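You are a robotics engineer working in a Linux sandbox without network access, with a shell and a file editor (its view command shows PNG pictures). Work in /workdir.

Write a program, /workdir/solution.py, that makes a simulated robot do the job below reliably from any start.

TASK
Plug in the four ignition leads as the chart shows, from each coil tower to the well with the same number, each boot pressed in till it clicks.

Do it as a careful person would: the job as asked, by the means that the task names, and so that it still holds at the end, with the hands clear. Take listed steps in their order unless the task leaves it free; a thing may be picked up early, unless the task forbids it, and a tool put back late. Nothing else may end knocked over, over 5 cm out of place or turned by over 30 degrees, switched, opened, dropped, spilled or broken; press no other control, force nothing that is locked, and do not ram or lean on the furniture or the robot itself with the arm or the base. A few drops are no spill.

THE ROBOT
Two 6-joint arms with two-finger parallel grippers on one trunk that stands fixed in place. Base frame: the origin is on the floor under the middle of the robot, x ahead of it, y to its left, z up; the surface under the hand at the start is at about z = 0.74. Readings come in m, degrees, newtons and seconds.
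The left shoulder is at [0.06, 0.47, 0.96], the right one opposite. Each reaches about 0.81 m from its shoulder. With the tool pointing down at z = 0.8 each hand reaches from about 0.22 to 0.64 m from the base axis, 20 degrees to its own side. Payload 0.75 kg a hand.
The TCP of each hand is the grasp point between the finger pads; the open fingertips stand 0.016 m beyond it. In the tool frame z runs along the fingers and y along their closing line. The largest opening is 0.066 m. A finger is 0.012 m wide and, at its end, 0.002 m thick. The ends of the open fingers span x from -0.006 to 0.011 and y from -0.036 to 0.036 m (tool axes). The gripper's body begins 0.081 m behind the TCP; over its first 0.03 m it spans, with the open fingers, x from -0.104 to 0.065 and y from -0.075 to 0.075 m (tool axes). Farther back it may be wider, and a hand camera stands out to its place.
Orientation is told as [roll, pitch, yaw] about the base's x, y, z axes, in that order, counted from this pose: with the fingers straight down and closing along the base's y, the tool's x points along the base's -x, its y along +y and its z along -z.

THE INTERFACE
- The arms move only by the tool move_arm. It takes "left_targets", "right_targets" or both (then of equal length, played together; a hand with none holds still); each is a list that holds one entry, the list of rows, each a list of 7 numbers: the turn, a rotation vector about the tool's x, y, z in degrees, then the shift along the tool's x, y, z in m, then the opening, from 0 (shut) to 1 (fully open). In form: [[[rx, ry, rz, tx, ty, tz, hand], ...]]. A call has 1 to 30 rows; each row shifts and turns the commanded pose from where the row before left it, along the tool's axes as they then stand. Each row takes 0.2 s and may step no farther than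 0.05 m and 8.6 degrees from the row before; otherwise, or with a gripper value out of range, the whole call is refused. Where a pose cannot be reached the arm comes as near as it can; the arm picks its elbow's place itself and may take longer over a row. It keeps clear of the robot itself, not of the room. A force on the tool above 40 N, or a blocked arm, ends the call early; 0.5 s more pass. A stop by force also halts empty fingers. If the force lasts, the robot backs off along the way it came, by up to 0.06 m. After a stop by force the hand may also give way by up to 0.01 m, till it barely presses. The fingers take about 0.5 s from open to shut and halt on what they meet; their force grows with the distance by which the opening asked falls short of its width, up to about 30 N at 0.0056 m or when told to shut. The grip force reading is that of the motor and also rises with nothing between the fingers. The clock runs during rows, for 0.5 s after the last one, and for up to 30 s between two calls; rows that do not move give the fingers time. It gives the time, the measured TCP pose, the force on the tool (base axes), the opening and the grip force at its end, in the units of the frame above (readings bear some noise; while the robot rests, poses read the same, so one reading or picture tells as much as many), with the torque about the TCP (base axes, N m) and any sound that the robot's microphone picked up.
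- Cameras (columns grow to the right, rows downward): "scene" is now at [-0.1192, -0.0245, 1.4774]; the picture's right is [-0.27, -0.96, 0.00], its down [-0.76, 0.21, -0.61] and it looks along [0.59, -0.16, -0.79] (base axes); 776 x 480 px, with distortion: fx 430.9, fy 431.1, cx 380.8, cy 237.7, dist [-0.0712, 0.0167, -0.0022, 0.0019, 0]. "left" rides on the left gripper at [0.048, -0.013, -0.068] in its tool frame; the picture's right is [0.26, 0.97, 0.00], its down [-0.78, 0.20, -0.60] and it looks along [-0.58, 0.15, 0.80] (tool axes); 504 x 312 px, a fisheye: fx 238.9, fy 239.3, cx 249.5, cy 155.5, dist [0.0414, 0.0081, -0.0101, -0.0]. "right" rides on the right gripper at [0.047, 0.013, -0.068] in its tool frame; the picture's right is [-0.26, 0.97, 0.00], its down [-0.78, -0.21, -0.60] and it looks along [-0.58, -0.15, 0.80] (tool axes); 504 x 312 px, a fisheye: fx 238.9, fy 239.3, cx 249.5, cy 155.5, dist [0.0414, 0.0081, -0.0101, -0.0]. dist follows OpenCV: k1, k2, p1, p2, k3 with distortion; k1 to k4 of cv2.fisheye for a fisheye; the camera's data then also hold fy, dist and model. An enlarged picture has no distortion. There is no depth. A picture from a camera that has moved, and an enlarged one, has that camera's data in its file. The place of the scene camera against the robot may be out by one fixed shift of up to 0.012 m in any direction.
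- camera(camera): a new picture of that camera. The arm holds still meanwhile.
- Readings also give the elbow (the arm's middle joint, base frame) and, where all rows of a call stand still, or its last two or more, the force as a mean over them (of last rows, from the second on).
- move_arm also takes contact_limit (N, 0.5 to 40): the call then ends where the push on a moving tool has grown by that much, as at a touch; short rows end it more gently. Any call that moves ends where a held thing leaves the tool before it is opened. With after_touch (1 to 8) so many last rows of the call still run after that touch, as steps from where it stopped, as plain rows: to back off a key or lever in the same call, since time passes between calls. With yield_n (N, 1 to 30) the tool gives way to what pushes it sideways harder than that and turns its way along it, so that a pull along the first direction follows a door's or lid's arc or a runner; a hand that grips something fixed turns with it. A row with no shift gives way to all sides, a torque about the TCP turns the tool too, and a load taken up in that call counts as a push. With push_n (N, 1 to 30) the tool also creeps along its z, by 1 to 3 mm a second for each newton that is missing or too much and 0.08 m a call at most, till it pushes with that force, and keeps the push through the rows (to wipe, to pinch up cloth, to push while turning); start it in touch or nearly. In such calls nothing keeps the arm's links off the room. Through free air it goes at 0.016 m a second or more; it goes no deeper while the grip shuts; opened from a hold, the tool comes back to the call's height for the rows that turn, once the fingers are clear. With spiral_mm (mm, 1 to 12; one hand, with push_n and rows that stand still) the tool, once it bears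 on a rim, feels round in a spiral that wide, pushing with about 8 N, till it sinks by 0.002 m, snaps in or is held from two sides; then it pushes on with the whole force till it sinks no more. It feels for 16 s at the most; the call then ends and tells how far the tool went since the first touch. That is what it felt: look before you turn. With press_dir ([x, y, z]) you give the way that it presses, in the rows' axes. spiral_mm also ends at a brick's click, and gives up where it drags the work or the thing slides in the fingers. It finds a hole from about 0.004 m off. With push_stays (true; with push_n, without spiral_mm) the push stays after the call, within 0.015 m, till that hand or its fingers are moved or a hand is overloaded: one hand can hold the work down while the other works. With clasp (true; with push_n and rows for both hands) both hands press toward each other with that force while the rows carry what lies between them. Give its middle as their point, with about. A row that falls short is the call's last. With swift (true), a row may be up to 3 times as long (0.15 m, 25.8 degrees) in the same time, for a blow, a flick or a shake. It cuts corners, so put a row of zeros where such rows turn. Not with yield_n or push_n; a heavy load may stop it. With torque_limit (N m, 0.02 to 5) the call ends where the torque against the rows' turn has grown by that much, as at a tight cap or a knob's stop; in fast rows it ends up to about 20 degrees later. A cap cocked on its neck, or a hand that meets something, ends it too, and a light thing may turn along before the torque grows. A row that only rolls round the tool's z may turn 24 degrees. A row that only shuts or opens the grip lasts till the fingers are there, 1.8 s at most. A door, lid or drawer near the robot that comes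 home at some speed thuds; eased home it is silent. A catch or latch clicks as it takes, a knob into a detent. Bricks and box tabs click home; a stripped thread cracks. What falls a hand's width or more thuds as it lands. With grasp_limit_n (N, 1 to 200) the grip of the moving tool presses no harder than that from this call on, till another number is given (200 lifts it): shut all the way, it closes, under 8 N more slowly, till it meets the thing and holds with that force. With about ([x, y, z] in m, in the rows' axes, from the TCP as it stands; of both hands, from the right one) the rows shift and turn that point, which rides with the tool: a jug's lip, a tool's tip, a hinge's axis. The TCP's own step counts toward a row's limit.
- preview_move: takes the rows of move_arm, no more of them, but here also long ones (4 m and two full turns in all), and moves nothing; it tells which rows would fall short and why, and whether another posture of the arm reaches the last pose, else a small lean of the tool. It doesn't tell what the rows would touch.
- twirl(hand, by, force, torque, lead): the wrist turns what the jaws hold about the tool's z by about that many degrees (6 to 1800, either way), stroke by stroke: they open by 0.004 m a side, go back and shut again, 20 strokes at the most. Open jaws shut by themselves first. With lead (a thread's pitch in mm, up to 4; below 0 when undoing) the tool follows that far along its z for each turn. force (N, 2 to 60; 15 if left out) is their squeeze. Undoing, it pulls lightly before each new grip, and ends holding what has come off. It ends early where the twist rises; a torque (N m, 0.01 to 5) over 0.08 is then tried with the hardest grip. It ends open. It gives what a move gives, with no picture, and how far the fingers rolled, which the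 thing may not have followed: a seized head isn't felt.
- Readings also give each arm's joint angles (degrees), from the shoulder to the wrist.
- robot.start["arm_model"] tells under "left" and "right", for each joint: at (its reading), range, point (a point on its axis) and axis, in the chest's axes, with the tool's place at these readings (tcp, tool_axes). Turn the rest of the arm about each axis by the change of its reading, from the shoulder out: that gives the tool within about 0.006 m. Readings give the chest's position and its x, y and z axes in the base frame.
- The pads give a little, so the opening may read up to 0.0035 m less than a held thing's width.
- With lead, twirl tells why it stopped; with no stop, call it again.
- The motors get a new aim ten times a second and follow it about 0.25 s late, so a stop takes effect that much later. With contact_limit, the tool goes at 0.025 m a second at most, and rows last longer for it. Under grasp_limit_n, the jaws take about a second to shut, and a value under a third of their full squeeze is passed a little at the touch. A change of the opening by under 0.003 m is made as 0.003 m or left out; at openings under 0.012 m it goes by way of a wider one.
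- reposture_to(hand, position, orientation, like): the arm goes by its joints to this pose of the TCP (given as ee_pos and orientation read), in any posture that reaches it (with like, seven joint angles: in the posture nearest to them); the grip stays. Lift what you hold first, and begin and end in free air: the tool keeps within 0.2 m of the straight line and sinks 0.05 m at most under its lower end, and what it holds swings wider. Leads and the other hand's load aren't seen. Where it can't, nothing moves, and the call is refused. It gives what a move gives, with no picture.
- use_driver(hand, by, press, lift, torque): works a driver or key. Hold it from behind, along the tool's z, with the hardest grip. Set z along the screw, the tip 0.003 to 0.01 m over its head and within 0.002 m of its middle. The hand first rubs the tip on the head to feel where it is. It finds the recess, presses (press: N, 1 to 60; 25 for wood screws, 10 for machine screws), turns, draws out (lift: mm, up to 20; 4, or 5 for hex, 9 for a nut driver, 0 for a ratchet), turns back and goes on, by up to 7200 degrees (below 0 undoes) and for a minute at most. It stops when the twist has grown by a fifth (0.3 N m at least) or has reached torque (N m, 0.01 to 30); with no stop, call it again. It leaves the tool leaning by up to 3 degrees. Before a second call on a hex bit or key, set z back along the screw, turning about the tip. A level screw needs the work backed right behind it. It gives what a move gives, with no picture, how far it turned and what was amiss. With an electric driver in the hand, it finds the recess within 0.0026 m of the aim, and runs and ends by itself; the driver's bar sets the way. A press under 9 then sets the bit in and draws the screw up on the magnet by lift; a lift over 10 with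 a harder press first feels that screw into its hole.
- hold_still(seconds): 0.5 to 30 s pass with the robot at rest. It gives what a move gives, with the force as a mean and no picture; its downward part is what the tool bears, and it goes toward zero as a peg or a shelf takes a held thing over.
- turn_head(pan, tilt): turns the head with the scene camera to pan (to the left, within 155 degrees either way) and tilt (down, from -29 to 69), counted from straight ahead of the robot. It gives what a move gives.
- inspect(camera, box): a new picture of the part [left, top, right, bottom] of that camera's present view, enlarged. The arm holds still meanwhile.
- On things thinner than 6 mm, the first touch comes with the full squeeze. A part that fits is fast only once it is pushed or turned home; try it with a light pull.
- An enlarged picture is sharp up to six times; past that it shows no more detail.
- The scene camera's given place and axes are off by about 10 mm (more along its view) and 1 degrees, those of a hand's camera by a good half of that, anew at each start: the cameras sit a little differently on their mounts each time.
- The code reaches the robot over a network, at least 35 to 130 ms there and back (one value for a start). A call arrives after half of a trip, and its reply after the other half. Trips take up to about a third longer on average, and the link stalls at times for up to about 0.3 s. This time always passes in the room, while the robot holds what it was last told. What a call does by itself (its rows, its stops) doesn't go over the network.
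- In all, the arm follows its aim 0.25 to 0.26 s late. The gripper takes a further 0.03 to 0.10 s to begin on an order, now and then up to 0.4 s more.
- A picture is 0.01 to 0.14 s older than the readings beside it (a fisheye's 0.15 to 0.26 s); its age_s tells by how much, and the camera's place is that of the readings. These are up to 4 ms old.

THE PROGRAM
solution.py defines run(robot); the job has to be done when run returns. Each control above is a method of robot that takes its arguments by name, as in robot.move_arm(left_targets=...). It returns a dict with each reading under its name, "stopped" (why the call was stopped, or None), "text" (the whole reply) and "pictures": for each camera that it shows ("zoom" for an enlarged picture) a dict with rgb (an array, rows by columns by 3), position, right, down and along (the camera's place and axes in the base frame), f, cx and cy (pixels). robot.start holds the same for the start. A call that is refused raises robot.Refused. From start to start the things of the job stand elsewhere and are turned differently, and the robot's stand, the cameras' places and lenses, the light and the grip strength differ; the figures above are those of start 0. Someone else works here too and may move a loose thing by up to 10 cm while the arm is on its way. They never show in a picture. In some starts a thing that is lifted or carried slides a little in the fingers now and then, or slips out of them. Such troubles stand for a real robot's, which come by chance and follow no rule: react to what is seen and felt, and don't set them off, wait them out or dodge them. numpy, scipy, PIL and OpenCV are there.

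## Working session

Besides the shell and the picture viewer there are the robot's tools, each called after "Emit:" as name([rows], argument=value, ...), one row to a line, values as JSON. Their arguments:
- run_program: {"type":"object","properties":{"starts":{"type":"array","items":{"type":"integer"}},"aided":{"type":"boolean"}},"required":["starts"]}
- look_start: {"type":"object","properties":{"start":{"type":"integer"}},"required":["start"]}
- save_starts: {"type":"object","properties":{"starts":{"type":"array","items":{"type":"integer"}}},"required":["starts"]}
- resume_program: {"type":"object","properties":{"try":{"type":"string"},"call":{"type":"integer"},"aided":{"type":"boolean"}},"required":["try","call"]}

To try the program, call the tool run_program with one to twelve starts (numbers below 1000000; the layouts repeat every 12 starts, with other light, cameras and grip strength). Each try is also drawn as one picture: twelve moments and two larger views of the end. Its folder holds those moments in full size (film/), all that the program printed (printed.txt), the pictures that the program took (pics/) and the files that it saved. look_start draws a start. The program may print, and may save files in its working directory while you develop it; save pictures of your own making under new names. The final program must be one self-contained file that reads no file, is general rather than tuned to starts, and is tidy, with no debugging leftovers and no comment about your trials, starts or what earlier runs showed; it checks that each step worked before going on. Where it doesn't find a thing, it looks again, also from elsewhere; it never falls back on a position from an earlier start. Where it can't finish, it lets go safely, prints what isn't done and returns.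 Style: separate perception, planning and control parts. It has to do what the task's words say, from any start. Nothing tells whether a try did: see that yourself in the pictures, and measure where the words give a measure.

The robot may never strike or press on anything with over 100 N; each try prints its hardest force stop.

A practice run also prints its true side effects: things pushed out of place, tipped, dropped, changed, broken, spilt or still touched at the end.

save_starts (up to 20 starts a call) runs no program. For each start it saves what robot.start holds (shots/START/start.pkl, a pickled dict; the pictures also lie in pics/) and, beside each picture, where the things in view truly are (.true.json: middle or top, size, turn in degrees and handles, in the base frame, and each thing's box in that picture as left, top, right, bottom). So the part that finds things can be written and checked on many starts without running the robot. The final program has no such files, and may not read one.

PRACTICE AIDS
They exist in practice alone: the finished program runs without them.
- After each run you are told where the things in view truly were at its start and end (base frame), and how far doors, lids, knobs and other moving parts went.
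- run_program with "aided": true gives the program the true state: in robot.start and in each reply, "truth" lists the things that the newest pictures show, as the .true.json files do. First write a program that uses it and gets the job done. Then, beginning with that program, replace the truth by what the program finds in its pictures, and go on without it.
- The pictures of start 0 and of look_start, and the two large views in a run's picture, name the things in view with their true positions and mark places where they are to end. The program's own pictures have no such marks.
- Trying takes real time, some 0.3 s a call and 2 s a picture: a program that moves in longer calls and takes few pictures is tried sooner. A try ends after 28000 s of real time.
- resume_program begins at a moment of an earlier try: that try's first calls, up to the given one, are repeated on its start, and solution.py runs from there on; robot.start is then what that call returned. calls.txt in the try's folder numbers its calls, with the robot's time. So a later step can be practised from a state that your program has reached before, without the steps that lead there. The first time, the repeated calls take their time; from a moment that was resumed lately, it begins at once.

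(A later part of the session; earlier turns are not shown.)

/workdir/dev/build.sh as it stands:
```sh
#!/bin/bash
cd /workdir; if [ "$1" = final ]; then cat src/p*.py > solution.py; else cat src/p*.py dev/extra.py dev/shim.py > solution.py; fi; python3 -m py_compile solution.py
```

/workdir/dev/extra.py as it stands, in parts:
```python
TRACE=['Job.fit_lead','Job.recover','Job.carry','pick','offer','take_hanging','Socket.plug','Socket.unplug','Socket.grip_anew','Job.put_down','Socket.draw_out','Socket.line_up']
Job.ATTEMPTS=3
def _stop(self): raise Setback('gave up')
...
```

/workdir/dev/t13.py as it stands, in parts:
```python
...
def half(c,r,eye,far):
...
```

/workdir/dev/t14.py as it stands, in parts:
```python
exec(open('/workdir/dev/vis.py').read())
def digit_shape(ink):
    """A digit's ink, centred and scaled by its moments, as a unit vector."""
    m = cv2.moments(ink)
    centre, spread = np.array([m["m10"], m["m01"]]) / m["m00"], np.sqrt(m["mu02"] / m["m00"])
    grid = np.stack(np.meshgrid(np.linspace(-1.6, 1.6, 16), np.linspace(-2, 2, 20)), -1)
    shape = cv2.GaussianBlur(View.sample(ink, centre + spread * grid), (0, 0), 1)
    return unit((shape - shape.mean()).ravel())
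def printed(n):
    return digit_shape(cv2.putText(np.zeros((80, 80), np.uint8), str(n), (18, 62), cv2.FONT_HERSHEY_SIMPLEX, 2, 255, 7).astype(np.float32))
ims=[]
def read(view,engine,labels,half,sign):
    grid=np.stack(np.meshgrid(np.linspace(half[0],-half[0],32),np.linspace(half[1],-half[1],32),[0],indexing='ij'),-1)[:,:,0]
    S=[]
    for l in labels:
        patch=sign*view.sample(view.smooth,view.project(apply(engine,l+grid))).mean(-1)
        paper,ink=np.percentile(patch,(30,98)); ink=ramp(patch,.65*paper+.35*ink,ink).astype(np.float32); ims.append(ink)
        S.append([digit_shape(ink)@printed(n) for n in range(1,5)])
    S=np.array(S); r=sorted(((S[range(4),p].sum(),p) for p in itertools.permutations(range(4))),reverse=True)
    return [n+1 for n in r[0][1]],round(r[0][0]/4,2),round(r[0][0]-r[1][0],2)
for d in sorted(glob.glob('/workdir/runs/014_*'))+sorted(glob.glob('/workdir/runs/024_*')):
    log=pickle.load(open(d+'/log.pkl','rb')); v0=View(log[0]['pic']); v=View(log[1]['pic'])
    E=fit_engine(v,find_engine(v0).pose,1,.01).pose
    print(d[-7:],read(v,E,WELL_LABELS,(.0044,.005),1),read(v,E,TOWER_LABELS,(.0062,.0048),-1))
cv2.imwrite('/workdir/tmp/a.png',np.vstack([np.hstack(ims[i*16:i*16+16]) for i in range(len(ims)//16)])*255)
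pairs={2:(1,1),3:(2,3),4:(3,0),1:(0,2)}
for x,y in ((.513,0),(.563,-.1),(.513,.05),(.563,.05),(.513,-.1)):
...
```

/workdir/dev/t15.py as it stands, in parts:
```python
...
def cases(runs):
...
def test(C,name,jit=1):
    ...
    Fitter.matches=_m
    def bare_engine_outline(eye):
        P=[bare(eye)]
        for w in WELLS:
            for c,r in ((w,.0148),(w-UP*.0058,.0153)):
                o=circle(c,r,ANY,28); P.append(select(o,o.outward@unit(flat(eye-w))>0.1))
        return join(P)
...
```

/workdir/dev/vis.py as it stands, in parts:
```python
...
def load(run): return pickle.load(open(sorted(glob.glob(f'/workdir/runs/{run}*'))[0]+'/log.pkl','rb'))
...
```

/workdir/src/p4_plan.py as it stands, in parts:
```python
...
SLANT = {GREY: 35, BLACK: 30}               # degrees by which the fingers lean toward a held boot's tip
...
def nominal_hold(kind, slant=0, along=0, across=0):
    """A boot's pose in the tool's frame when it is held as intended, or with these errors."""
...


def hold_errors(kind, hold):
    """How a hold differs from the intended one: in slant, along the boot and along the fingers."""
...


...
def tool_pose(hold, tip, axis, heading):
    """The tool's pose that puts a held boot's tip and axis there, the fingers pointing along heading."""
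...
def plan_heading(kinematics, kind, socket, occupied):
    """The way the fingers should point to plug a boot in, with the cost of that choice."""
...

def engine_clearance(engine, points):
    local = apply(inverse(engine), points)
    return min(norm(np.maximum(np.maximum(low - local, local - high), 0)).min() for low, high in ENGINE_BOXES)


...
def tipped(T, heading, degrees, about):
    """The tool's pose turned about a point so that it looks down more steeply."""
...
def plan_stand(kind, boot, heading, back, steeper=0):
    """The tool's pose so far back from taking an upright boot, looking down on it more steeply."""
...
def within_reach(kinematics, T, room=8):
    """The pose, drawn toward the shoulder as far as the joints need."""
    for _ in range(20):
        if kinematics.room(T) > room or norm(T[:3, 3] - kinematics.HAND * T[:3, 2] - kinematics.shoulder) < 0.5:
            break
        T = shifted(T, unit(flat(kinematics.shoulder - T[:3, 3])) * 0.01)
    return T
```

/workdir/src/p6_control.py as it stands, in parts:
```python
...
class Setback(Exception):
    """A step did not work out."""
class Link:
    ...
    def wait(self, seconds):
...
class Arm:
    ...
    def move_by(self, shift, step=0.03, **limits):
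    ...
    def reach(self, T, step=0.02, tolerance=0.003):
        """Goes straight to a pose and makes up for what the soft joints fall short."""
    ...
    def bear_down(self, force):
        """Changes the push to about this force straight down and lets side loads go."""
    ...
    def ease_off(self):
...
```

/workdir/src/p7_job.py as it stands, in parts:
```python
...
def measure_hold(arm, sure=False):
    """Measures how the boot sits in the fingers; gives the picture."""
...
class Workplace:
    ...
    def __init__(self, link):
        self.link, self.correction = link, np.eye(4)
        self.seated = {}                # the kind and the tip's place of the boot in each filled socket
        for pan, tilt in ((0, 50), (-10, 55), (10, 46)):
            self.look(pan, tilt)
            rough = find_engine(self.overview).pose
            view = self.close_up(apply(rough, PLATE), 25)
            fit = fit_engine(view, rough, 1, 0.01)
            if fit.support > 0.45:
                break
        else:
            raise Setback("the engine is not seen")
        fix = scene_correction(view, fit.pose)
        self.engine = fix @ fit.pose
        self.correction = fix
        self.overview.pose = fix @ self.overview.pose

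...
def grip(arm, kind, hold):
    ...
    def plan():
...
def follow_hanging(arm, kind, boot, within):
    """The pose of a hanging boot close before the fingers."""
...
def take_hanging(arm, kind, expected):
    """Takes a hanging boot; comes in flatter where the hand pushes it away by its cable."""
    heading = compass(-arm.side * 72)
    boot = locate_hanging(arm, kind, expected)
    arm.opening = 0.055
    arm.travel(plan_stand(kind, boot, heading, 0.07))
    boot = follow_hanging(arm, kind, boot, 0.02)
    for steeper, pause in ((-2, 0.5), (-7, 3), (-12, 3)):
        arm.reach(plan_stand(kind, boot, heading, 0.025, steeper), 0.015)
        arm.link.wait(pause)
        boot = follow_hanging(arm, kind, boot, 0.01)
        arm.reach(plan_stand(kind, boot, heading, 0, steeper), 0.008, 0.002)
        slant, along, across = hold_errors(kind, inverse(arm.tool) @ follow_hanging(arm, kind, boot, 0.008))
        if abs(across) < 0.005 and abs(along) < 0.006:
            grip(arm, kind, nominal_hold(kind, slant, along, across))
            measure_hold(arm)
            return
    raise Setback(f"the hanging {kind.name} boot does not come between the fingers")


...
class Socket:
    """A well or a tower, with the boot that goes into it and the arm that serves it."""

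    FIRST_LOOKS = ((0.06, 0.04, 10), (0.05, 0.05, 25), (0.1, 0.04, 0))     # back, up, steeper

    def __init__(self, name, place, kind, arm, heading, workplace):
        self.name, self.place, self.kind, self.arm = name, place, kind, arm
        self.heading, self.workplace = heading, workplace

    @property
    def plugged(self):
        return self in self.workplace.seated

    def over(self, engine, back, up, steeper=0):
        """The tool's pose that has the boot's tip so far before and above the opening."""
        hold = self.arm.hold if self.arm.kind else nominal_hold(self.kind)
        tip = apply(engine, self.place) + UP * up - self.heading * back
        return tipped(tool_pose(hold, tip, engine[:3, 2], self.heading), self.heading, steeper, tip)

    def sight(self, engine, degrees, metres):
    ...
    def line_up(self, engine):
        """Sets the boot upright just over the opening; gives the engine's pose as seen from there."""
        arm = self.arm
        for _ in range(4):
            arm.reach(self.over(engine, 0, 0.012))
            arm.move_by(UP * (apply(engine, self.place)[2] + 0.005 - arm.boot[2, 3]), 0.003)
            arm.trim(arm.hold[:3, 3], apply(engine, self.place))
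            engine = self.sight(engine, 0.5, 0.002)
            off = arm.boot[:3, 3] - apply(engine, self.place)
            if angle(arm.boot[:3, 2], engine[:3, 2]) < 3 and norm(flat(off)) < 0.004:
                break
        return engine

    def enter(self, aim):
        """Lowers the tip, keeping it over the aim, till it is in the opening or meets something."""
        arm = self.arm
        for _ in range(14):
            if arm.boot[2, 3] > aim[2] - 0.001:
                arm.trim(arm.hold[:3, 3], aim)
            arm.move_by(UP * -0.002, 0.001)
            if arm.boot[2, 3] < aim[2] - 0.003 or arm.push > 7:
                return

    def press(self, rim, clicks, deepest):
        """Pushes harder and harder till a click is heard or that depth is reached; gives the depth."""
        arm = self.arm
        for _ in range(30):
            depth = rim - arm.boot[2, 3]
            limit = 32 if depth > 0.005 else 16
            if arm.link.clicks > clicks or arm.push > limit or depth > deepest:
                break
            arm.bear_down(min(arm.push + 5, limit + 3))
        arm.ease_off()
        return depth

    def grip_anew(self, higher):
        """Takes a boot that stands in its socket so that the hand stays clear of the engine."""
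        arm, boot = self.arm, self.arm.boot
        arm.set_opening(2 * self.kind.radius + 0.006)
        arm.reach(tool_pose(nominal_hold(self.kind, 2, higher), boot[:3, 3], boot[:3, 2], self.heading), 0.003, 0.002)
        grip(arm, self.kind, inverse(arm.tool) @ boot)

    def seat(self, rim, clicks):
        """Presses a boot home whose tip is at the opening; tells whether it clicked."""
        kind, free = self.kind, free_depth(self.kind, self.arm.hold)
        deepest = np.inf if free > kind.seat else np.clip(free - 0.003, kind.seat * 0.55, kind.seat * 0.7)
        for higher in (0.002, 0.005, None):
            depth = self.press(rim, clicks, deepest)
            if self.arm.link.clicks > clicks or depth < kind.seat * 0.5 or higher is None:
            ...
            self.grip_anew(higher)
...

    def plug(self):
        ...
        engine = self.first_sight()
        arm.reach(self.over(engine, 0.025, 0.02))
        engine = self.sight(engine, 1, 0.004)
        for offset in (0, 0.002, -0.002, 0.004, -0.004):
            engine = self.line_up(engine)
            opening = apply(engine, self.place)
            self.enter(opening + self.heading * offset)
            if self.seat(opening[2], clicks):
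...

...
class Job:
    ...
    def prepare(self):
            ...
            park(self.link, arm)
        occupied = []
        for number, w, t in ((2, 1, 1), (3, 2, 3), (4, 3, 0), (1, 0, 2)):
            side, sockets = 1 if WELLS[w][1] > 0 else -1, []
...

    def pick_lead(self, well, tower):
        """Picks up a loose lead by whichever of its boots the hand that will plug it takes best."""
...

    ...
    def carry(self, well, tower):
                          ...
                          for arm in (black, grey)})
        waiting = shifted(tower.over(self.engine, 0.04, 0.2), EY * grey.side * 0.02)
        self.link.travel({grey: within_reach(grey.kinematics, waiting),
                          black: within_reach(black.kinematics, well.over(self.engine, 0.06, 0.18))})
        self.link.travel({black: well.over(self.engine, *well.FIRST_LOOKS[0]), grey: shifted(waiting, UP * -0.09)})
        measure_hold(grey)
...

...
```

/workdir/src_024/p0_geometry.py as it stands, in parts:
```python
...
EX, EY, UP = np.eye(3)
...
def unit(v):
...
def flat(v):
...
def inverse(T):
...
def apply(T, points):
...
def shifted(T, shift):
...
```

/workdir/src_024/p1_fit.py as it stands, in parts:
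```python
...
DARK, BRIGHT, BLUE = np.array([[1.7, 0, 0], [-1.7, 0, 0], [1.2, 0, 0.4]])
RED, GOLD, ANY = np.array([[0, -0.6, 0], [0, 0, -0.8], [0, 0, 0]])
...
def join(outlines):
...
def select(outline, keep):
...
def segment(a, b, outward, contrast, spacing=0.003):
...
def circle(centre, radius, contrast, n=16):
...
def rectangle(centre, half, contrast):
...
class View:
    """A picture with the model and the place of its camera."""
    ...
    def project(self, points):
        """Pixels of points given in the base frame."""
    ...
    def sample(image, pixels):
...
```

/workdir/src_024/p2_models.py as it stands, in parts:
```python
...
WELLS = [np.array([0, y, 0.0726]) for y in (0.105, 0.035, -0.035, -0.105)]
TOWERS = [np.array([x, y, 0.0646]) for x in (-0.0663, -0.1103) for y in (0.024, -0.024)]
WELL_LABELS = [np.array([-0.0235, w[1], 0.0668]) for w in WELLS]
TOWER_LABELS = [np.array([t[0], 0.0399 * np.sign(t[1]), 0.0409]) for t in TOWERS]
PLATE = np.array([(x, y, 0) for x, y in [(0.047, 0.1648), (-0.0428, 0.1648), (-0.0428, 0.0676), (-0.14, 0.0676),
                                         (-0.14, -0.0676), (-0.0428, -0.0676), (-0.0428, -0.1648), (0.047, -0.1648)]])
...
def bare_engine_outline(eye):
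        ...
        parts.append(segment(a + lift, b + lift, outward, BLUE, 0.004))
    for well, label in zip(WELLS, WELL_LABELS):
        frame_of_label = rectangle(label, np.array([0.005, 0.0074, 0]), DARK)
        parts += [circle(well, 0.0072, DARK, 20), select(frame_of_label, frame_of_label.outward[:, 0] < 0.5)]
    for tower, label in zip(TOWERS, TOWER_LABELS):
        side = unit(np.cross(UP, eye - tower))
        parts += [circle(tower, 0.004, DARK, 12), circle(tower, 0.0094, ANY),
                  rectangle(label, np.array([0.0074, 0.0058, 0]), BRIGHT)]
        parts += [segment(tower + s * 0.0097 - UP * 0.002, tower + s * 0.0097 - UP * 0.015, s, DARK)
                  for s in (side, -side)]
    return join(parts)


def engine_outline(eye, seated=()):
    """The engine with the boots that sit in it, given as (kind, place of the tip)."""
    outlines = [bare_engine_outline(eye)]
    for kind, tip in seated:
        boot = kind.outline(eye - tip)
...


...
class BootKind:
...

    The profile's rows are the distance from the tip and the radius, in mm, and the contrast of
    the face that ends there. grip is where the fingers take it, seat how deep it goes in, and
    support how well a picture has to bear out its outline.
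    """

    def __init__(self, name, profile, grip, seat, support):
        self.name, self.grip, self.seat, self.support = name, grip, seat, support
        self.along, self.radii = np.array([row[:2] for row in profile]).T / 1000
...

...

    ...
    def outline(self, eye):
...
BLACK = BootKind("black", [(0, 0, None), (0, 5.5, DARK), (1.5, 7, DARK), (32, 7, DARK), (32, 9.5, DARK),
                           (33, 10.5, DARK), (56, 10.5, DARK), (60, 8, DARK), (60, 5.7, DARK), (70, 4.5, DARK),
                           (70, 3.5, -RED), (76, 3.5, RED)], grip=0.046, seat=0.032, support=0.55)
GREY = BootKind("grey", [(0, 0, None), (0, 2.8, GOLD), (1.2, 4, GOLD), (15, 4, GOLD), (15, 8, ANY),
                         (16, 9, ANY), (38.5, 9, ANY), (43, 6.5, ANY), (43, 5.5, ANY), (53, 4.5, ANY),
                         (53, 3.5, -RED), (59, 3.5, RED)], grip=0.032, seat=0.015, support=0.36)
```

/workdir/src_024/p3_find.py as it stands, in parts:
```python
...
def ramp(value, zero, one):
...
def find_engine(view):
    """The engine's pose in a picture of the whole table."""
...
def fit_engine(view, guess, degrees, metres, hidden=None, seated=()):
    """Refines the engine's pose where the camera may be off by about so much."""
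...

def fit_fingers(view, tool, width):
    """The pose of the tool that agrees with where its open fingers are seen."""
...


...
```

```bash
cd /workdir; python3 - <<'E'
p='src/p2_models.py'; s=open(p).read()
a=s.index("    for well, label in zip(WELLS, WELL_LABELS):"); b=s.index("def engine_outline(")
s=s[:a]+'''    for well, label in zip(WELLS, WELL_LABELS):
        frame_of_label = rectangle(label, WELL_LABEL_HALF, DARK)
        flats += [circle(well, 0.0072, DARK, 20), select(frame_of_label, frame_of_label.outward[:, 0] < 0.5)]
        for rim in (circle(well, 0.0148, ANY, 28), circle(well - UP * 0.0058, 0.0153, ANY, 28)):
            parts.append(select(rim, rim.outward @ unit(flat(eye - well)) > 0.1))
    for tower, label in zip(TOWERS, TOWER_LABELS):
        side, rim = unit(np.cross(UP, eye - tower)), circle(tower, 0.0094, ANY)
        near = rim.outward @ (eye - tower) > 0
        flats += [circle(tower, 0.004, DARK, 12), select(rim, near), rectangle(label, TOWER_LABEL_HALF, BRIGHT)]
        parts += [select(rim, ~near)] + [
            segment(tower + s * 0.0097 - UP * 0.002, tower + s * 0.0097 - UP * 0.015, s, DARK) for s in (side, -side)]
    flats = join(flats)
    return join(parts + [select(flats, unit(eye - flats.point)[:, 2] > 0.1)])


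'''+s[b:]
s=s.replace('''def bare_engine_outline(eye):
    parts = []
''','''def bare_engine_outline(eye):
    """The plate, the wells, the towers and the labels, less the flat things that are seen edge on."""
    parts, flats = [], []
''')
s=s.replace('''PLATE = np.array(''','''WELL_LABEL_HALF, TOWER_LABEL_HALF = np.array([[0.005, 0.0074, 0], [0.0074, 0.0058, 0]])
PLATE = np.array(''')
s=s.replace('''    the face that ends there. grip is where the fingers take it, seat how deep it goes in, and
    support how well a picture has to bear out its outline.
    """

    def __init__(self, name, profile, grip, seat, support):
        self.name, self.grip, self.seat, self.support = name, grip, seat, support''','''    the face that ends there. grip is where the fingers take it, seat how deep it goes in, support
    how well a picture has to bear out its outline, and bias how much nearer it looks when held.
    """

    def __init__(self, name, profile, grip, seat, support, bias):
        self.name, self.grip, self.seat, self.support, self.bias = name, grip, seat, support, bias''')
s=s.replace("support=0.55)","support=0.55, bias=0.0011)").replace("support=0.36)","support=0.36, bias=0.0005)")
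open(p,'w').write(s)

p='src/p3_find.py'; s=open(p).read()
s=s.replace('''def fit_fingers(''','''def digit_shape(ink):
    """A digit's ink, centred and scaled by its moments, as a unit vector."""
    m = cv2.moments(ink + 1e-6)
    centre, spread = np.array([m["m10"], m["m01"]]) / m["m00"], np.sqrt(m["mu02"] / m["m00"])
    grid = np.stack(np.meshgrid(np.linspace(-1.6, 1.6, 16), np.linspace(-2, 2, 20)), -1)
    shape = cv2.GaussianBlur(View.sample(ink, centre + spread * grid), (0, 0), 1)
    return unit((shape - shape.mean()).ravel())


def read_numbers(view, engine, labels, half, light_ink):
    """The numbers, 1 to 4, on four labels of the engine; None if they are not clear."""
    digits = [digit_shape(cv2.putText(np.zeros((80, 80), np.uint8), digit, (18, 62), cv2.FONT_HERSHEY_SIMPLEX,
                                      2, 255, 7).astype(np.float32)) for digit in "1234"]
    steps = np.linspace(0.84, -0.84, 32)
    grid = steps[:, None, None] * half[0] * EX + steps[None, :, None] * min(half[1], 0.006) * EY
    likeness = []
    for label in labels:
        patch = view.sample(view.smooth, view.project(apply(engine, label + grid))).mean(-1) * (1 if light_ink else -1)
        paper, ink = np.percentile(patch, (30, 98))
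        likeness.append(digits @ digit_shape(ramp(patch, 0.65 * paper + 0.35 * ink, ink + 1e-3).astype(np.float32)))
    ranked = sorted((np.array(likeness)[range(4), order].sum(), order) for order in itertools.permutations(range(4)))
    return [digit + 1 for digit in ranked[-1][1]] if ranked[-1][0] > ranked[-2][0] + 0.1 else None


def fit_fingers(''')
open(p,'w').write(s)

p='src/p4_plan.py'; s=open(p).read()
s=s.replace('''def engine_clearance(''','''def plan_order(leads, engine):
    """The order of the leads, as (well, tower) pairs, that leaves the hands most room, with their headings."""
    plans = []
    for order in itertools.permutations(leads):
        sockets = [socket for lead in order for socket in lead]
        places = [apply(engine, socket.place) for socket in sockets]
        headings, costs = zip(*(plan_heading(socket.arm.kinematics, socket.kind, places[i], places[:i])
                                for i, socket in enumerate(sockets)))
        plans.append((sum(costs), order, dict(zip(sockets, headings))))
    return min(plans, key=lambda plan: plan[0])[1:]


def engine_clearance(''')
open(p,'w').write(s)

p='src/p7_job.py'; s=open(p).read()
s=s.replace('''            if fit.support > 0.45:
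                break
        else:
            raise Setback("the engine is not seen")''','''            self.well_numbers = read_numbers(view, fit.pose, WELL_LABELS, WELL_LABEL_HALF, True)
            self.tower_numbers = read_numbers(view, fit.pose, TOWER_LABELS, TOWER_LABEL_HALF, False)
            if fit.support > 0.45 and self.well_numbers and self.tower_numbers:
                break
        else:
            raise Setback("the engine and its numbers are not made out")''')
a=s.index("    for steeper, pause in"); b=s.index('''    raise Setback(f"the hanging {kind.name} boot does not come between''')
s=s[:a]+'''    steeper = -2
    arm.reach(plan_stand(kind, boot, heading, 0.025, steeper), 0.015)
    boot = follow_hanging(arm, kind, boot, 0.01)
    for _ in range(6):
        arm.reach(plan_stand(kind, boot, heading, 0, steeper), 0.008, 0.002)
        seen = follow_hanging(arm, kind, boot, 0.008)
        slant, along, across = hold_errors(kind, inverse(arm.tool) @ seen)
        if abs(across) < 0.005 and -0.004 < along < 0.006:
            grip(arm, kind, nominal_hold(kind, slant, along, across))
            measure_hold(arm)
            return
        if across > 0.005 and steeper > -12:
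            steeper -= 4
            arm.reach(plan_stand(kind, boot, heading, 0.005, steeper), 0.008)
            arm.link.wait(3)
        else:
            boot = seen
'''+s[b:]
s=s.replace('''    FIRST_LOOKS = ((0.06, 0.04, 10), (0.05, 0.05, 25), (0.1, 0.04, 0))     # back, up, steeper

    def __init__(self, name, place, kind, arm, heading, workplace):
        self.name, self.place, self.kind, self.arm = name, place, kind, arm
        self.heading, self.workplace = heading, workplace
''','''    FIRST_LOOKS = ((0.055, 0.04, 45), (0.05, 0.05, 58), (0.1, 0.04, 35))       # back, up, pitch
    AIMS = ((0, 0), (-1.7, 0), (1.7, 0), (0, 2), (0, -2), (-3.4, 0), (3.4, 0))  # mm ahead and aside

    def __init__(self, name, place, kind, arm, workplace):
        self.name, self.place, self.kind, self.arm, self.workplace = name, place, kind, arm, workplace
        self.heading = None             # the way the fingers point at this socket
''')
s=s.replace('''    def over(self, engine, back, up, steeper=0):
        """The tool's pose that has the boot's tip so far before and above the opening."""
        hold = self.arm.hold if self.arm.kind else nominal_hold(self.kind)
        tip = apply(engine, self.place) + UP * up - self.heading * back
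        return tipped(tool_pose(hold, tip, engine[:3, 2], self.heading), self.heading, steeper, tip)
''','''    def over(self, engine, back, up, pitch=0):
        """The tool's pose that has the boot's tip so far before and above the opening.

        The boot is upright, unless the fingers have to point down by at least some pitch.
        """
        hold = self.arm.hold if self.arm.kind else nominal_hold(self.kind)
        tip = apply(engine, self.place) + UP * up - self.heading * back
        steeper = max(pitch - SLANT[self.kind] - hold_errors(self.kind, hold)[0], 0)
        return tipped(tool_pose(hold, tip, engine[:3, 2], self.heading), self.heading, steeper, tip)
''')
s=s.replace('''            arm.reach(self.over(engine, 0, 0.012))
            arm.move_by(UP * (apply(engine, self.place)[2] + 0.005 - arm.boot[2, 3]), 0.003)''','''            arm.reach(self.over(engine, 0, 0.016))
            height = 0.010 if self.kind is BLACK else 0.007
            arm.move_by(UP * (apply(engine, self.place)[2] + height - arm.boot[2, 3]), 0.003)''')
s=s.replace("        for _ in range(14):\n            if arm.boot[2, 3] > aim[2] - 0.001:\n","        for _ in range(20):\n            if -0.001 < arm.boot[2, 3] - aim[2] < 0.006:\n")
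a=s.index("    def press(self, rim"); b=s.index("    def grip_anew")
s=s[:a]+'''    def press(self, rim, clicks, deepest, hardest):
        """Pushes harder and harder till a click is heard or that depth is reached; gives the depth."""
        arm = self.arm
        for _ in range(30):
            depth = rim - arm.boot[2, 3]
            limit = hardest if depth > 0.005 else 16
            if arm.link.clicks > clicks or depth > deepest:
                break
            if arm.push > limit:
                arm.link.wait(1.5)
                if rim - arm.boot[2, 3] < depth + 0.001:
                    break
            else:
                arm.bear_down(min(arm.push + 5, limit + 2))
        arm.ease_off()
        return depth

'''+s[b:]
s=s.replace('''        for higher in (0.002, 0.005, None):
            depth = self.press(rim, clicks, deepest)''','''        for hardest, higher in ((32, 0.002), (35, 0.005), (37, None)):
            depth = self.press(rim, clicks, deepest, hardest)''')
s=s.replace('''        arm.reach(self.over(engine, 0.025, 0.02))''','''        arm.reach(self.over(engine, 0.025, 0.02, 30))''')
s=s.replace('''        for offset in (0, 0.002, -0.002, 0.004, -0.004):''','''        for ahead, aside in np.array(self.AIMS) / 1000:''')
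s=s.replace("self.enter(opening + self.heading * offset)","self.enter(opening + self.heading * (ahead - self.kind.bias) + np.cross(UP, self.heading) * aside)")
a=s.index("        occupied = []\n"); b=s.index("    def pick_lead(self")
s=s[:a]+'''        leads = []
        for number, place in zip(self.workplace.well_numbers, WELLS):
            side, tower = (1 if place[1] > 0 else -1), TOWERS[self.workplace.tower_numbers.index(number)]
            leads.append((Socket(f"well {number}", place, BLACK, arms[side], self.workplace),
                          Socket(f"tower {number}", tower, GREY, arms[-side], self.workplace)))
        self.cylinders, headings = plan_order(leads, self.engine)
        for socket, heading in headings.items():
            socket.heading = heading

'''+s[b:]
s=s.replace("waiting = shifted(tower.over(self.engine, 0.04, 0.2), EY * grey.side * 0.02)","waiting = tower.over(self.engine, 0.05, 0.2)")
s=s.replace("grey: shifted(waiting, UP * -0.09)})","grey: tower.over(self.engine, 0.05, 0.065, 42)})")
open(p,'w').write(s)
p='dev/extra.py'; s=open(p).read()
s=s.replace("Job.ATTEMPTS=3","Job.ATTEMPTS=4")
open(p,'w').write(s)
E
bash dev/build.sh; python3 - <<'E'
exec(open('/workdir/dev/t15.py').read().split("if __name__")[0])
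C=cases(['024']); test(C,'new')
for d in sorted(glob.glob('/workdir/runs/014_*'))[::2]:
    log=pickle.load(open(d+'/log.pkl','rb')); v0=View(log[0]['pic']); v=View(log[1]['pic'])
    f=fit_engine(v,find_engine(v0).pose,1,.01); E=f.pose
    print(round(f.support,2),read_numbers(v,E,WELL_LABELS,WELL_LABEL_HALF,True),read_numbers(v,E,TOWER_LABELS,TOWER_LABEL_HALF,False))
E
```

```text
new
   h -0.06±1.1  0.63±0.8  2.20±1.4 -0.13±0.3  1.71±0.4  0.61±0.6  0.88±0.3  1.00±0.4 | min -2.06 max 4.96
   l -0.16±0.4 -0.15±0.5 -0.08±0.4  0.91±0.4 -0.33±0.3  0.59±0.4 -0.19±0.4  0.13±0.4 | min -0.75 max 1.40
   sup  0.65±0.0  0.52±0.1  0.64±0.0  0.56±0.0  0.61±0.0  0.54±0.0  0.54±0.0  0.61±0.0 | min 0.41 max 0.72
0.7 [1, 2, 3, 4] [4, 2, 1, 3]
0.73 [1, 2, 3, 4] [4, 2, 1, 3]
0.74 [1, 2, 3, 4] [4, 2, 1, 3]
0.74 [1, 2, 3, 4] [4, 2, 1, 3]
0.72 [1, 2, 3, 4] [4, 2, 1, 3]
0.7 [1, 2, 3, 4] [4, 2, 1, 3]
```

Emit:
run_program(starts=[3,4,5,6,7,8,10,11], aided=true)

```text
start 3: the program ran to its end; ended at 802 s after 549 calls; force stops 0; side effects: none; picture: runs/025_start3/film.png
truly, at the start (base frame, m): ignition lead middle [0.591, 0.379, 0.745]; long plug boot middle [0.571, 0.255, 0.75], turned -21.0 degrees; short coil boot middle [0.532, 0.277, 0.749], turned -11.0 degrees; ignition lead middle [0.421, 0.29, 0.745]; long plug boot middle [0.395, 0.167, 0.75], turned -24.0 degrees; short coil boot middle [0.357, 0.191, 0.749], turned -14.0 degrees; ignition lead middle [0.448, -0.3, 0.745]; long plug boot middle [0.433, -0.173, 0.75], turned 27.0 degrees; short coil boot middle [0.398, -0.2, 0.749], turned 54.0 degrees; ignition lead middle [0.509, -0.37, 0.745]; long plug boot middle [0.529, -0.246, 0.75], turned -1.0 degrees; short coil boot middle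 [0.486, -0.255, 0.749], turned 169.0 degrees; ignition chart middle [0.722, -0.098, 0.873], turned -103.0 degrees
truly, at the end (base frame, m): ignition lead middle [0.486, -0.04, 0.931]; long plug boot middle [0.513, -0.105, 0.817], turned 150.0 degrees; short coil boot middle [0.447, 0.024, 0.818], turned 115.0 degrees; ignition lead middle [0.46, -0.031, 0.929]; long plug boot middle [0.513, -0.035, 0.817], turned 146.0 degrees; short coil boot middle [0.403, -0.024, 0.818], turned 107.0 degrees; ignition lead middle [0.495, -0.018, 0.926]; long plug boot middle [0.513, 0.035, 0.817], turned 33.0 degrees; short coil boot middle [0.447, -0.024, 0.818], turned 63.0 degrees; ignition lead middle [0.458, 0.064, 0.932]; long plug boot middle [0.513, 0.105, 0.817], turned 34.0 degrees; short coil boot middle [0.403, 0.024, 0.818], turned 6.0 degrees
plugged 8

start 4: the program ran to its end; ended at 1075 s after 727 calls; force stops 0; side effects: none; picture: runs/025_start4/film.png
truly, at the start (base frame, m): ignition lead middle [0.529, 0.307, 0.745]; long plug boot middle [0.582, 0.193, 0.75], turned 13.0 degrees; short coil boot middle [0.537, 0.19, 0.749], turned 23.0 degrees; ignition lead middle [0.45, 0.212, 0.745]; long plug boot middle [0.418, 0.09, 0.75], turned -26.0 degrees; short coil boot middle [0.382, 0.116, 0.749], turned -17.0 degrees; ignition lead middle [0.379, -0.267, 0.745]; long plug boot middle [0.393, -0.142, 0.75], turned 3.0 degrees; short coil boot middle [0.35, -0.153, 0.749], turned 12.0 degrees; ignition lead middle [0.525, -0.444, 0.745]; long plug boot middle [0.594, -0.339, 0.75], turned -24.0 degrees; short coil boot middle [0.55, -0.33, 0.749], turned -15.0 degrees
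truly, at the end (base frame, m): ignition lead middle [0.533, -0.087, 0.932]; long plug boot middle [0.563, -0.155, 0.817], turned 149.0 degrees; short coil boot middle [0.497, -0.026, 0.818], turned 116.0 degrees; ignition lead middle [0.511, -0.077, 0.929]; long plug boot middle [0.563, -0.085, 0.817], turned 154.0 degrees; short coil boot middle [0.453, -0.074, 0.818], turned 112.0 degrees; ignition lead middle [0.532, -0.064, 0.928]; long plug boot middle [0.563, -0.015, 0.818], turned 31.0 degrees; short coil boot middle [0.497, -0.074, 0.818], turned 55.0 degrees; ignition lead middle [0.509, 0.014, 0.932]; long plug boot middle [0.563, 0.055, 0.817], turned 31.0 degrees; short coil boot middle [0.453, -0.026, 0.818], turned 2.0 degrees
plugged 8

start 5: the program ran to its end; ended at 846 s after 591 calls; force stops 0; side effects: none; picture: runs/025_start5/film.png
truly, at the start (base frame, m): ignition lead middle [0.428, 0.252, 0.748]; long plug boot middle [0.516, 0.156, 0.75], turned 31.0 degrees; short coil boot middle [0.449, 0.135, 0.749], turned 5.0 degrees; ignition lead middle [0.405, 0.15, 0.751]; long plug boot middle [0.372, 0.035, 0.753], turned -39.0 degrees; short coil boot middle [0.342, 0.054, 0.749], turned -32.0 degrees; ignition lead middle [0.277, -0.354, 0.744]; long plug boot middle [0.364, -0.262, 0.75], turned -33.0 degrees; short coil boot middle [0.322, -0.245, 0.749], turned -34.0 degrees; ignition lead middle [0.662, -0.443, 0.745]; long plug boot middle [0.619, -0.325, 0.75], turned 29.0 degrees; short coil boot middle [0.585, -0.355, 0.749], turned 38.0 degrees; ignition chart middle [0.778, -0.023, 0.873], turned -82.0 degrees
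truly, at the end (base frame, m): ignition lead middle [0.485, -0.138, 0.932]; long plug boot middle [0.513, -0.205, 0.817], turned 152.0 degrees; short coil boot middle [0.447, -0.076, 0.818], turned 152.0 degrees; ignition lead middle [0.458, -0.123, 0.935]; long plug boot middle [0.513, -0.135, 0.817], turned -119.0 degrees; short coil boot middle [0.403, -0.124, 0.818], turned -144.0 degrees; ignition lead middle [0.484, -0.096, 0.933]; long plug boot middle [0.513, -0.065, 0.817], turned 30.0 degrees; short coil boot middle [0.447, -0.124, 0.818], turned 65.0 degrees; ignition lead middle [0.458, -0.036, 0.932]; long plug boot middle [0.513, 0.005, 0.817], turned 33.0 degrees; short coil boot middle [0.403, -0.076, 0.818], turned 9.0 degrees
plugged 8

start 6: the program ran to its end; ended at 1211 s after 863 calls; force stops 0; side effects: none; picture: runs/025_start6/film.png
truly, at the start (base frame, m): ignition lead middle [0.549, 0.305, 0.745]; long plug boot middle [0.587, 0.185, 0.75], turned 6.0 degrees; short coil boot middle [0.543, 0.188, 0.749], turned 16.0 degrees; ignition lead middle [0.417, 0.215, 0.745]; long plug boot middle [0.427, 0.089, 0.75], turned -7.0 degrees; short coil boot middle [0.384, 0.102, 0.749], turned 3.0 degrees; ignition lead middle [0.317, -0.33, 0.745]; long plug boot middle [0.36, -0.211, 0.75], turned -11.0 degrees; short coil boot middle [0.315, -0.212, 0.749], turned -2.0 degrees; ignition lead middle [0.549, -0.439, 0.745]; long plug boot middle [0.501, -0.322, 0.75], turned 31.0 degrees; short coil boot middle [0.469, -0.353, 0.749], turned 40.0 degrees
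truly, at the end (base frame, m): ignition lead middle [0.484, -0.092, 0.93]; long plug boot middle [0.513, -0.155, 0.817], turned 136.0 degrees; short coil boot middle [0.447, -0.026, 0.818], turned 88.0 degrees; ignition lead middle [0.461, -0.078, 0.928]; long plug boot middle [0.513, -0.085, 0.817], turned 149.0 degrees; short coil boot middle [0.403, -0.074, 0.818], turned 105.0 degrees; ignition lead middle [0.486, -0.047, 0.933]; long plug boot middle [0.513, -0.015, 0.817], turned 34.0 degrees; short coil boot middle [0.448, -0.074, 0.818], turned 72.0 degrees; ignition lead middle [0.459, 0.014, 0.932]; long plug boot middle [0.513, 0.055, 0.817], turned 33.0 degrees; short coil boot middle [0.403, -0.026, 0.818], turned 12.0 degrees
plugged 8

start 7: the program ran to its end; ended at 852 s after 582 calls; force stops 0; side effects: none; picture: runs/025_start7/film.png
truly, at the start (base frame, m): ignition lead middle [0.537, 0.345, 0.745]; long plug boot middle [0.516, 0.221, 0.75], turned -22.0 degrees; short coil boot middle [0.477, 0.244, 0.749], turned -12.0 degrees; ignition lead middle [0.358, 0.242, 0.745]; long plug boot middle [0.394, 0.121, 0.75], turned 5.0 degrees; short coil boot middle [0.349, 0.124, 0.749], turned 14.0 degrees; ignition lead middle [0.44, -0.313, 0.745]; long plug boot middle [0.421, -0.189, 0.75], turned 17.0 degrees; short coil boot middle [0.382, -0.211, 0.749], turned 27.0 degrees; ignition lead middle [0.583, -0.318, 0.745]; long plug boot middle [0.652, -0.212, 0.75], turned -24.0 degrees; short coil boot middle [0.608, -0.203, 0.749], turned -15.0 degrees
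truly, at the end (base frame, m): ignition lead middle [0.484, -0.041, 0.931]; long plug boot middle [0.513, -0.105, 0.817], turned 144.0 degrees; short coil boot middle [0.447, 0.024, 0.818], turned 115.0 degrees; ignition lead middle [0.461, -0.029, 0.929]; long plug boot middle [0.513, -0.035, 0.817], turned 150.0 degrees; short coil boot middle [0.403, -0.024, 0.818], turned 111.0 degrees; ignition lead middle [0.484, 0.003, 0.933]; long plug boot middle [0.513, 0.035, 0.817], turned 32.0 degrees; short coil boot middle [0.447, -0.024, 0.818], turned 66.0 degrees; ignition lead middle [0.459, 0.063, 0.932]; long plug boot middle [0.513, 0.105, 0.817], turned 31.0 degrees; short coil boot middle [0.403, 0.024, 0.818], turned 2.0 degrees
plugged 8

start 8: the program ran to its end; ended at 944 s after 678 calls; force stops 0; side effects: none; picture: runs/025_start8/film.png
truly, at the start (base frame, m): ignition lead middle [0.533, 0.424, 0.745]; long plug boot middle [0.599, 0.317, 0.75], turned 20.0 degrees; short coil boot middle [0.555, 0.309, 0.749], turned 29.0 degrees; ignition lead middle [0.391, 0.333, 0.745]; long plug boot middle [0.438, 0.216, 0.75], turned 10.0 degrees; short coil boot middle [0.393, 0.215, 0.749], turned 20.0 degrees; ignition lead middle [0.413, -0.215, 0.745]; long plug boot middle [0.434, -0.091, 0.75], turned -1.0 degrees; short coil boot middle [0.39, -0.1, 0.749], turned 9.0 degrees; ignition lead middle [0.533, -0.354, 0.745]; long plug boot middle [0.559, -0.231, 0.75], turned -3.0 degrees; short coil boot middle [0.515, -0.238, 0.749], turned 6.0 degrees
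truly, at the end (base frame, m): ignition lead middle [0.536, 0.017, 0.931]; long plug boot middle [0.563, -0.055, 0.817], turned 144.0 degrees; short coil boot middle [0.497, 0.074, 0.818], turned 115.0 degrees; ignition lead middle [0.51, 0.021, 0.929]; long plug boot middle [0.563, 0.015, 0.817], turned 144.0 degrees; short coil boot middle [0.453, 0.026, 0.818], turned 113.0 degrees; ignition lead middle [0.539, 0.036, 0.928]; long plug boot middle [0.563, 0.085, 0.817], turned 35.0 degrees; short coil boot middle [0.497, 0.026, 0.818], turned 65.0 degrees; ignition lead middle [0.507, 0.116, 0.931]; long plug boot middle [0.563, 0.155, 0.817], turned 42.0 degrees; short coil boot middle [0.453, 0.074, 0.818], turned 19.0 degrees
plugged 8

start 10: the program ran to its end; ended at 814 s after 556 calls; force stops 0; side effects: none; picture: runs/025_start10/film.png
truly, at the start (base frame, m): ignition lead middle [0.617, 0.411, 0.745]; long plug boot middle [0.618, 0.286, 0.75], turned -11.0 degrees; short coil boot middle [0.576, 0.301, 0.749], turned -2.0 degrees; ignition lead middle [0.436, 0.317, 0.745]; long plug boot middle [0.458, 0.193, 0.75], turned -2.0 degrees; short coil boot middle [0.414, 0.202, 0.749], turned 8.0 degrees; ignition lead middle [0.432, -0.229, 0.745]; long plug boot middle [0.474, -0.11, 0.75], turned -10.0 degrees; short coil boot middle [0.429, -0.111, 0.749], turned -1.0 degrees; ignition lead middle [0.509, -0.341, 0.745]; long plug boot middle [0.561, -0.226, 0.75], turned -16.0 degrees; short coil boot middle [0.516, -0.224, 0.749], turned -6.0 degrees
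truly, at the end (base frame, m): ignition lead middle [0.534, 0.016, 0.932]; long plug boot middle [0.563, -0.055, 0.817], turned 146.0 degrees; short coil boot middle [0.497, 0.074, 0.818], turned 115.0 degrees; ignition lead middle [0.51, 0.02, 0.929]; long plug boot middle [0.563, 0.015, 0.817], turned 141.0 degrees; short coil boot middle [0.453, 0.026, 0.818], turned 108.0 degrees; ignition lead middle [0.54, 0.037, 0.927]; long plug boot middle [0.563, 0.085, 0.817], turned 35.0 degrees; short coil boot middle [0.497, 0.026, 0.818], turned 90.0 degrees; ignition lead middle [0.507, 0.115, 0.932]; long plug boot middle [0.563, 0.155, 0.817], turned 30.0 degrees; short coil boot middle [0.453, 0.074, 0.818], turned 0.0 degrees
plugged 8

start 11: the program ran to its end; ended at 1015 s after 697 calls; force stops 0; side effects: none; picture: runs/025_start11/film.png
truly, at the start (base frame, m): ignition lead middle [0.582, 0.424, 0.745]; long plug boot middle [0.594, 0.298, 0.75], turned -6.0 degrees; short coil boot middle [0.551, 0.31, 0.749], turned 3.0 degrees; ignition lead middle [0.419, 0.322, 0.745]; long plug boot middle [0.457, 0.202, 0.75], turned 6.0 degrees; short coil boot middle [0.413, 0.204, 0.749], turned 16.0 degrees; ignition lead middle [0.402, -0.22, 0.745]; long plug boot middle [0.422, -0.096, 0.75], turned 0.0 degrees; short coil boot middle [0.378, -0.105, 0.749], turned 9.0 degrees; ignition lead middle [0.527, -0.312, 0.745]; long plug boot middle [0.561, -0.191, 0.75], turned -7.0 degrees; short coil boot middle [0.516, -0.195, 0.749], turned 2.0 degrees
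truly, at the end (base frame, m): ignition lead middle [0.533, 0.016, 0.931]; long plug boot middle [0.563, -0.055, 0.817], turned 132.0 degrees; short coil boot middle [0.497, 0.074, 0.818], turned 103.0 degrees; ignition lead middle [0.51, 0.02, 0.928]; long plug boot middle [0.563, 0.015, 0.817], turned 134.0 degrees; short coil boot middle [0.453, 0.026, 0.818], turned 102.0 degrees; ignition lead middle [0.54, 0.035, 0.928]; long plug boot middle [0.563, 0.085, 0.817], turned 34.0 degrees; short coil boot middle [0.497, 0.026, 0.818], turned 69.0 degrees; ignition lead middle [0.507, 0.114, 0.932]; long plug boot middle [0.563, 0.155, 0.817], turned 34.0 degrees; short coil boot middle [0.453, 0.074, 0.818], turned 4.0 degrees
plugged 8
```

```bash
cd /workdir; cp -r src src_025; python3 dev/sum.py 025 | cut -c1-140
```

```text
== 025_start10 [556] END t 814.1
  W2 [46+56] hold -0 -2 -2 sup 72,72,71 lu1 31mm/27N*
  T2 [107+45] hold -8 0 2 sup 65,63,61 lu1 16mm/30N*
  W3 [195+45] hold -3 0 -2 sup 70,75,74 lu1 33mm/26N*
  T3 [245+35] hold -5 2 1 sup 63,57,54 lu1 16mm/20N*
  W4 [326+57] hold -4 0 -2 sup 63,71,65 lu1 27mm/21N 33mm/19N*
  T4 [388+37] hold -5 -0 1 sup 60,58,55 lu1 15mm/25N*
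  W1 [468+38] hold -0 -2 -3 sup 64,60,58 lu1 31mm/30N*
  T1 [511+38] hold -3 -2 2 sup 65,61,62 lu1 15mm/16N*
== 025_start11 [697] END t 1015.3
  W2 [48+37] hold -1 -0 -3 sup 71,74,74 lu1 31mm/28N*
  T2 [90+36] hold -4 -4 4 sup 66,61,58 lu1 16mm/25N*
  W3 [168+85] hold 3 0 -3 sup 66,71,74,75,68 lu2 0mm/18N 33mm/31N*
  T3 [258+39] hold -6 -2 1 sup 62,62,62 lu1 16mm/20N*
  W4 [341+55] hold -3 0 -3 sup 65,64,63,64 lu1 34mm/27N*
  T4 [401+37] hold -6 -2 0 sup 68,58,59 lu1 15mm/21N*
  W1 [481+54] hold -0 -0 -2 sup 64,60,59 lu1 31mm/19N*
  T1 [540+150] hold -8 -1 1 sup 66,65,62,63,62,63,63 lu3 1mm/17N 0mm/17N 15mm/25N*
== 025_start3 [549] END t 801.7
  W2 [45+42] hold -0 -1 -2 sup 68,72,71 lu1 34mm/32N*
  T2 [92+35] hold -10 -1 2 sup 65,55,54 lu1 15mm/24N*
  W3 [169+39] hold -2 0 -3 sup 64,69,68 lu1 33mm/26N*
  T3 [213+47] hold -5 2 1 sup 58,56,53 lu1 16mm/32N*
  W4 [303+51] hold -4 1 -3 sup 62,63,58 lu1 26mm/22N 31mm/21N*
  T4 [359+45] hold -5 1 1 sup 62,58,56 lu1 17mm/34N*
  W1 [446+46] hold -1 -1 -4 sup 60,56,54 lu1 32mm/22N*
  T1 [497+45] hold -6 -3 2 sup 64,56,57,56 lu1 16mm/31N*
== 025_start4 [727] END t 1075.0
  W2 [56+62] hold -5 -0 -1 sup 69,70,69 lu1 30mm/28N 30mm/15N*
  T2 [123+38] hold -2 1 2 sup 63,59,60 lu1 16mm/38N*
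  W3 [207+55] hold 1 -3 -1 sup 64,68,69,71 lu1 32mm/33N*
  T3 [267+141] hold -7 0 2 sup 61,60,53,56,56 lu3 0mm/17N 0mm/18N 15mm/24N*
  W4 [470+57] hold 2 -4 -3 sup 64,60,62 lu1 28mm/20N 31mm/18N*
  T4 [532+39] hold -5 -0 2 sup 61,53,53 lu1 16mm/23N*
  W1 [620+65] hold -4 -2 -6 sup 61,59,56 lu1 24mm/19N 30mm/23N*
  T1 [690+30] hold -7 0 2 sup 62,57,56 lu1 15mm/15N*
== 025_start5 [591] END t 845.6
  W2 [44+38] hold -0 -0 -2 sup 70,64,70 lu1 33mm/32N*
  [87] move_arm ["left hand out of reach, approached as far as the arm can: row 11 (row 11: the arm can't take that pose from this postur
  T2 [88+43] hold -4 2 1 sup 65,62,55 lu1 18mm/29N*
  W3 [189+61] hold -1 -4 -4 sup 70,74,65 lu1 24mm/20N 32mm/24N*
  T3 [255+52] hold -2 0 -1 sup 65,59,55 lu1 16mm/16N*
  W4 [369+39] hold -2 1 -2 sup 64,65,63 lu1 32mm/26N*
  T4 [413+31] hold -0 3 -1 sup 66,61,62 lu1 18mm/27N*
  [450] move_arm ["left hand out of reach, approached as far as the arm can: row 11 (row 11: the arm can't take that pose from this postur
  [451] move_arm ["left hand out of reach, approached as far as the arm can: row 1 (row 1: the arm can't take that pose from this posture;
  W1 [488+45] hold -0 -0 -1 sup 64,60,56 lu1 34mm/30N*
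  T1 [538+46] hold -10 4 2 sup 65,62,60,61,63 lu1 15mm/20N*
== 025_start6 [863] END t 1211.1
  W2 [46+42] hold -0 -0 -3 sup 72,67,70 lu1 32mm/28N*
  T2 [93+40] hold -6 -1 1 sup 60,53,48,48 lu1 16mm/11N*
  W3 [175+236] hold 4 -1 -3 sup 62,63,64,68,72,67,69,69 lu5 -1mm/18N 1mm/19N -1mm/17N -1mm/19N 32mm/32N*
  [416] move_arm ["right hand out of reach, approached as far as the arm can: row 11 (row 11: the arm can't take that pose from this postu
  T3 [417+36] hold -1 -1 1 sup 61,58,53 lu1 15mm/25N*
  W4 [495+118] hold -10 0 -2 sup 60,56,55,57,52 lu2 0mm/23N 19mm/20N 31mm/17N*
  T4 [618+49] hold -1 3 1 sup 59,58,56 lu1 16mm/34N*
  W1 [708+115] hold 1 0 -0 sup 61,55,57,58 lu2 0mm/18N 32mm/35N*
  [828] move_arm ["left hand out of reach, approached as far as the arm can: row 10 (row 10: the arm can't take that pose from this postur
  T1 [829+27] hold -9 -4 1 sup 57,56,54 lu1 14mm/12N*
== 025_start7 [582] END t 852.2
  W2 [45+36] hold 0 -3 -2 sup 67,72,67 lu1 32mm/22N*
  T2 [86+40] hold -3 0 2 sup 62,56,58 lu1 15mm/24N*
  W3 [172+54] hold -7 -1 -2 sup 64,73,67 lu1 28mm/27N 31mm/18N*
  T3 [231+54] hold -6 -3 4 sup 66,58,55 lu1 17mm/26N*
  W4 [328+38] hold -2 -2 -2 sup 64,63,59 lu1 31mm/26N*
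  [371] move_arm ["right hand out of reach, approached as far as the arm can: row 11 (row 11: the arm can't take that pose from this postu
  T4 [372+39] hold -7 -1 3 sup 65,58,58 lu1 16mm/31N*
  W1 [456+67] hold -1 -1 -2 sup 67,63,61 lu1 31mm/21N*
  [528] move_arm ["left hand out of reach, approached as far as the arm can: row 11 (row 11: the arm can't take that pose from this postur
  T1 [529+46] hold -4 -2 4 sup 61,52,53,54 lu1 14mm/12N*
== 025_start8 [678] END t 944.1
  W2 [46+49] hold 0 1 -2 sup 70,74,73 lu1 31mm/26N*
  T2 [100+34] hold -4 -4 3 sup 64,52,49,50 lu1 15mm/25N*
  W3 [176+108] hold 1 -3 -3 sup 71,69,72,72 lu2 -1mm/18N 29mm/27N 31mm/17N*
  T3 [289+60] hold 0 -1 1 sup 62,56,56 lu1 14mm/33N 16mm/21N*
  W4 [392+44] hold -2 -2 -1 sup 66,64,64 lu1 32mm/23N*
  T4 [441+40] hold -2 -4 1 sup 64,60,58 lu1 16mm/30N*
  W1 [525+102] hold 2 1 -3 sup 64,64,58,62 lu2 0mm/18N 32mm/21N*
  T1 [632+39] hold -3 -4 2 sup 62,57,58 lu1 15mm/21N*
```

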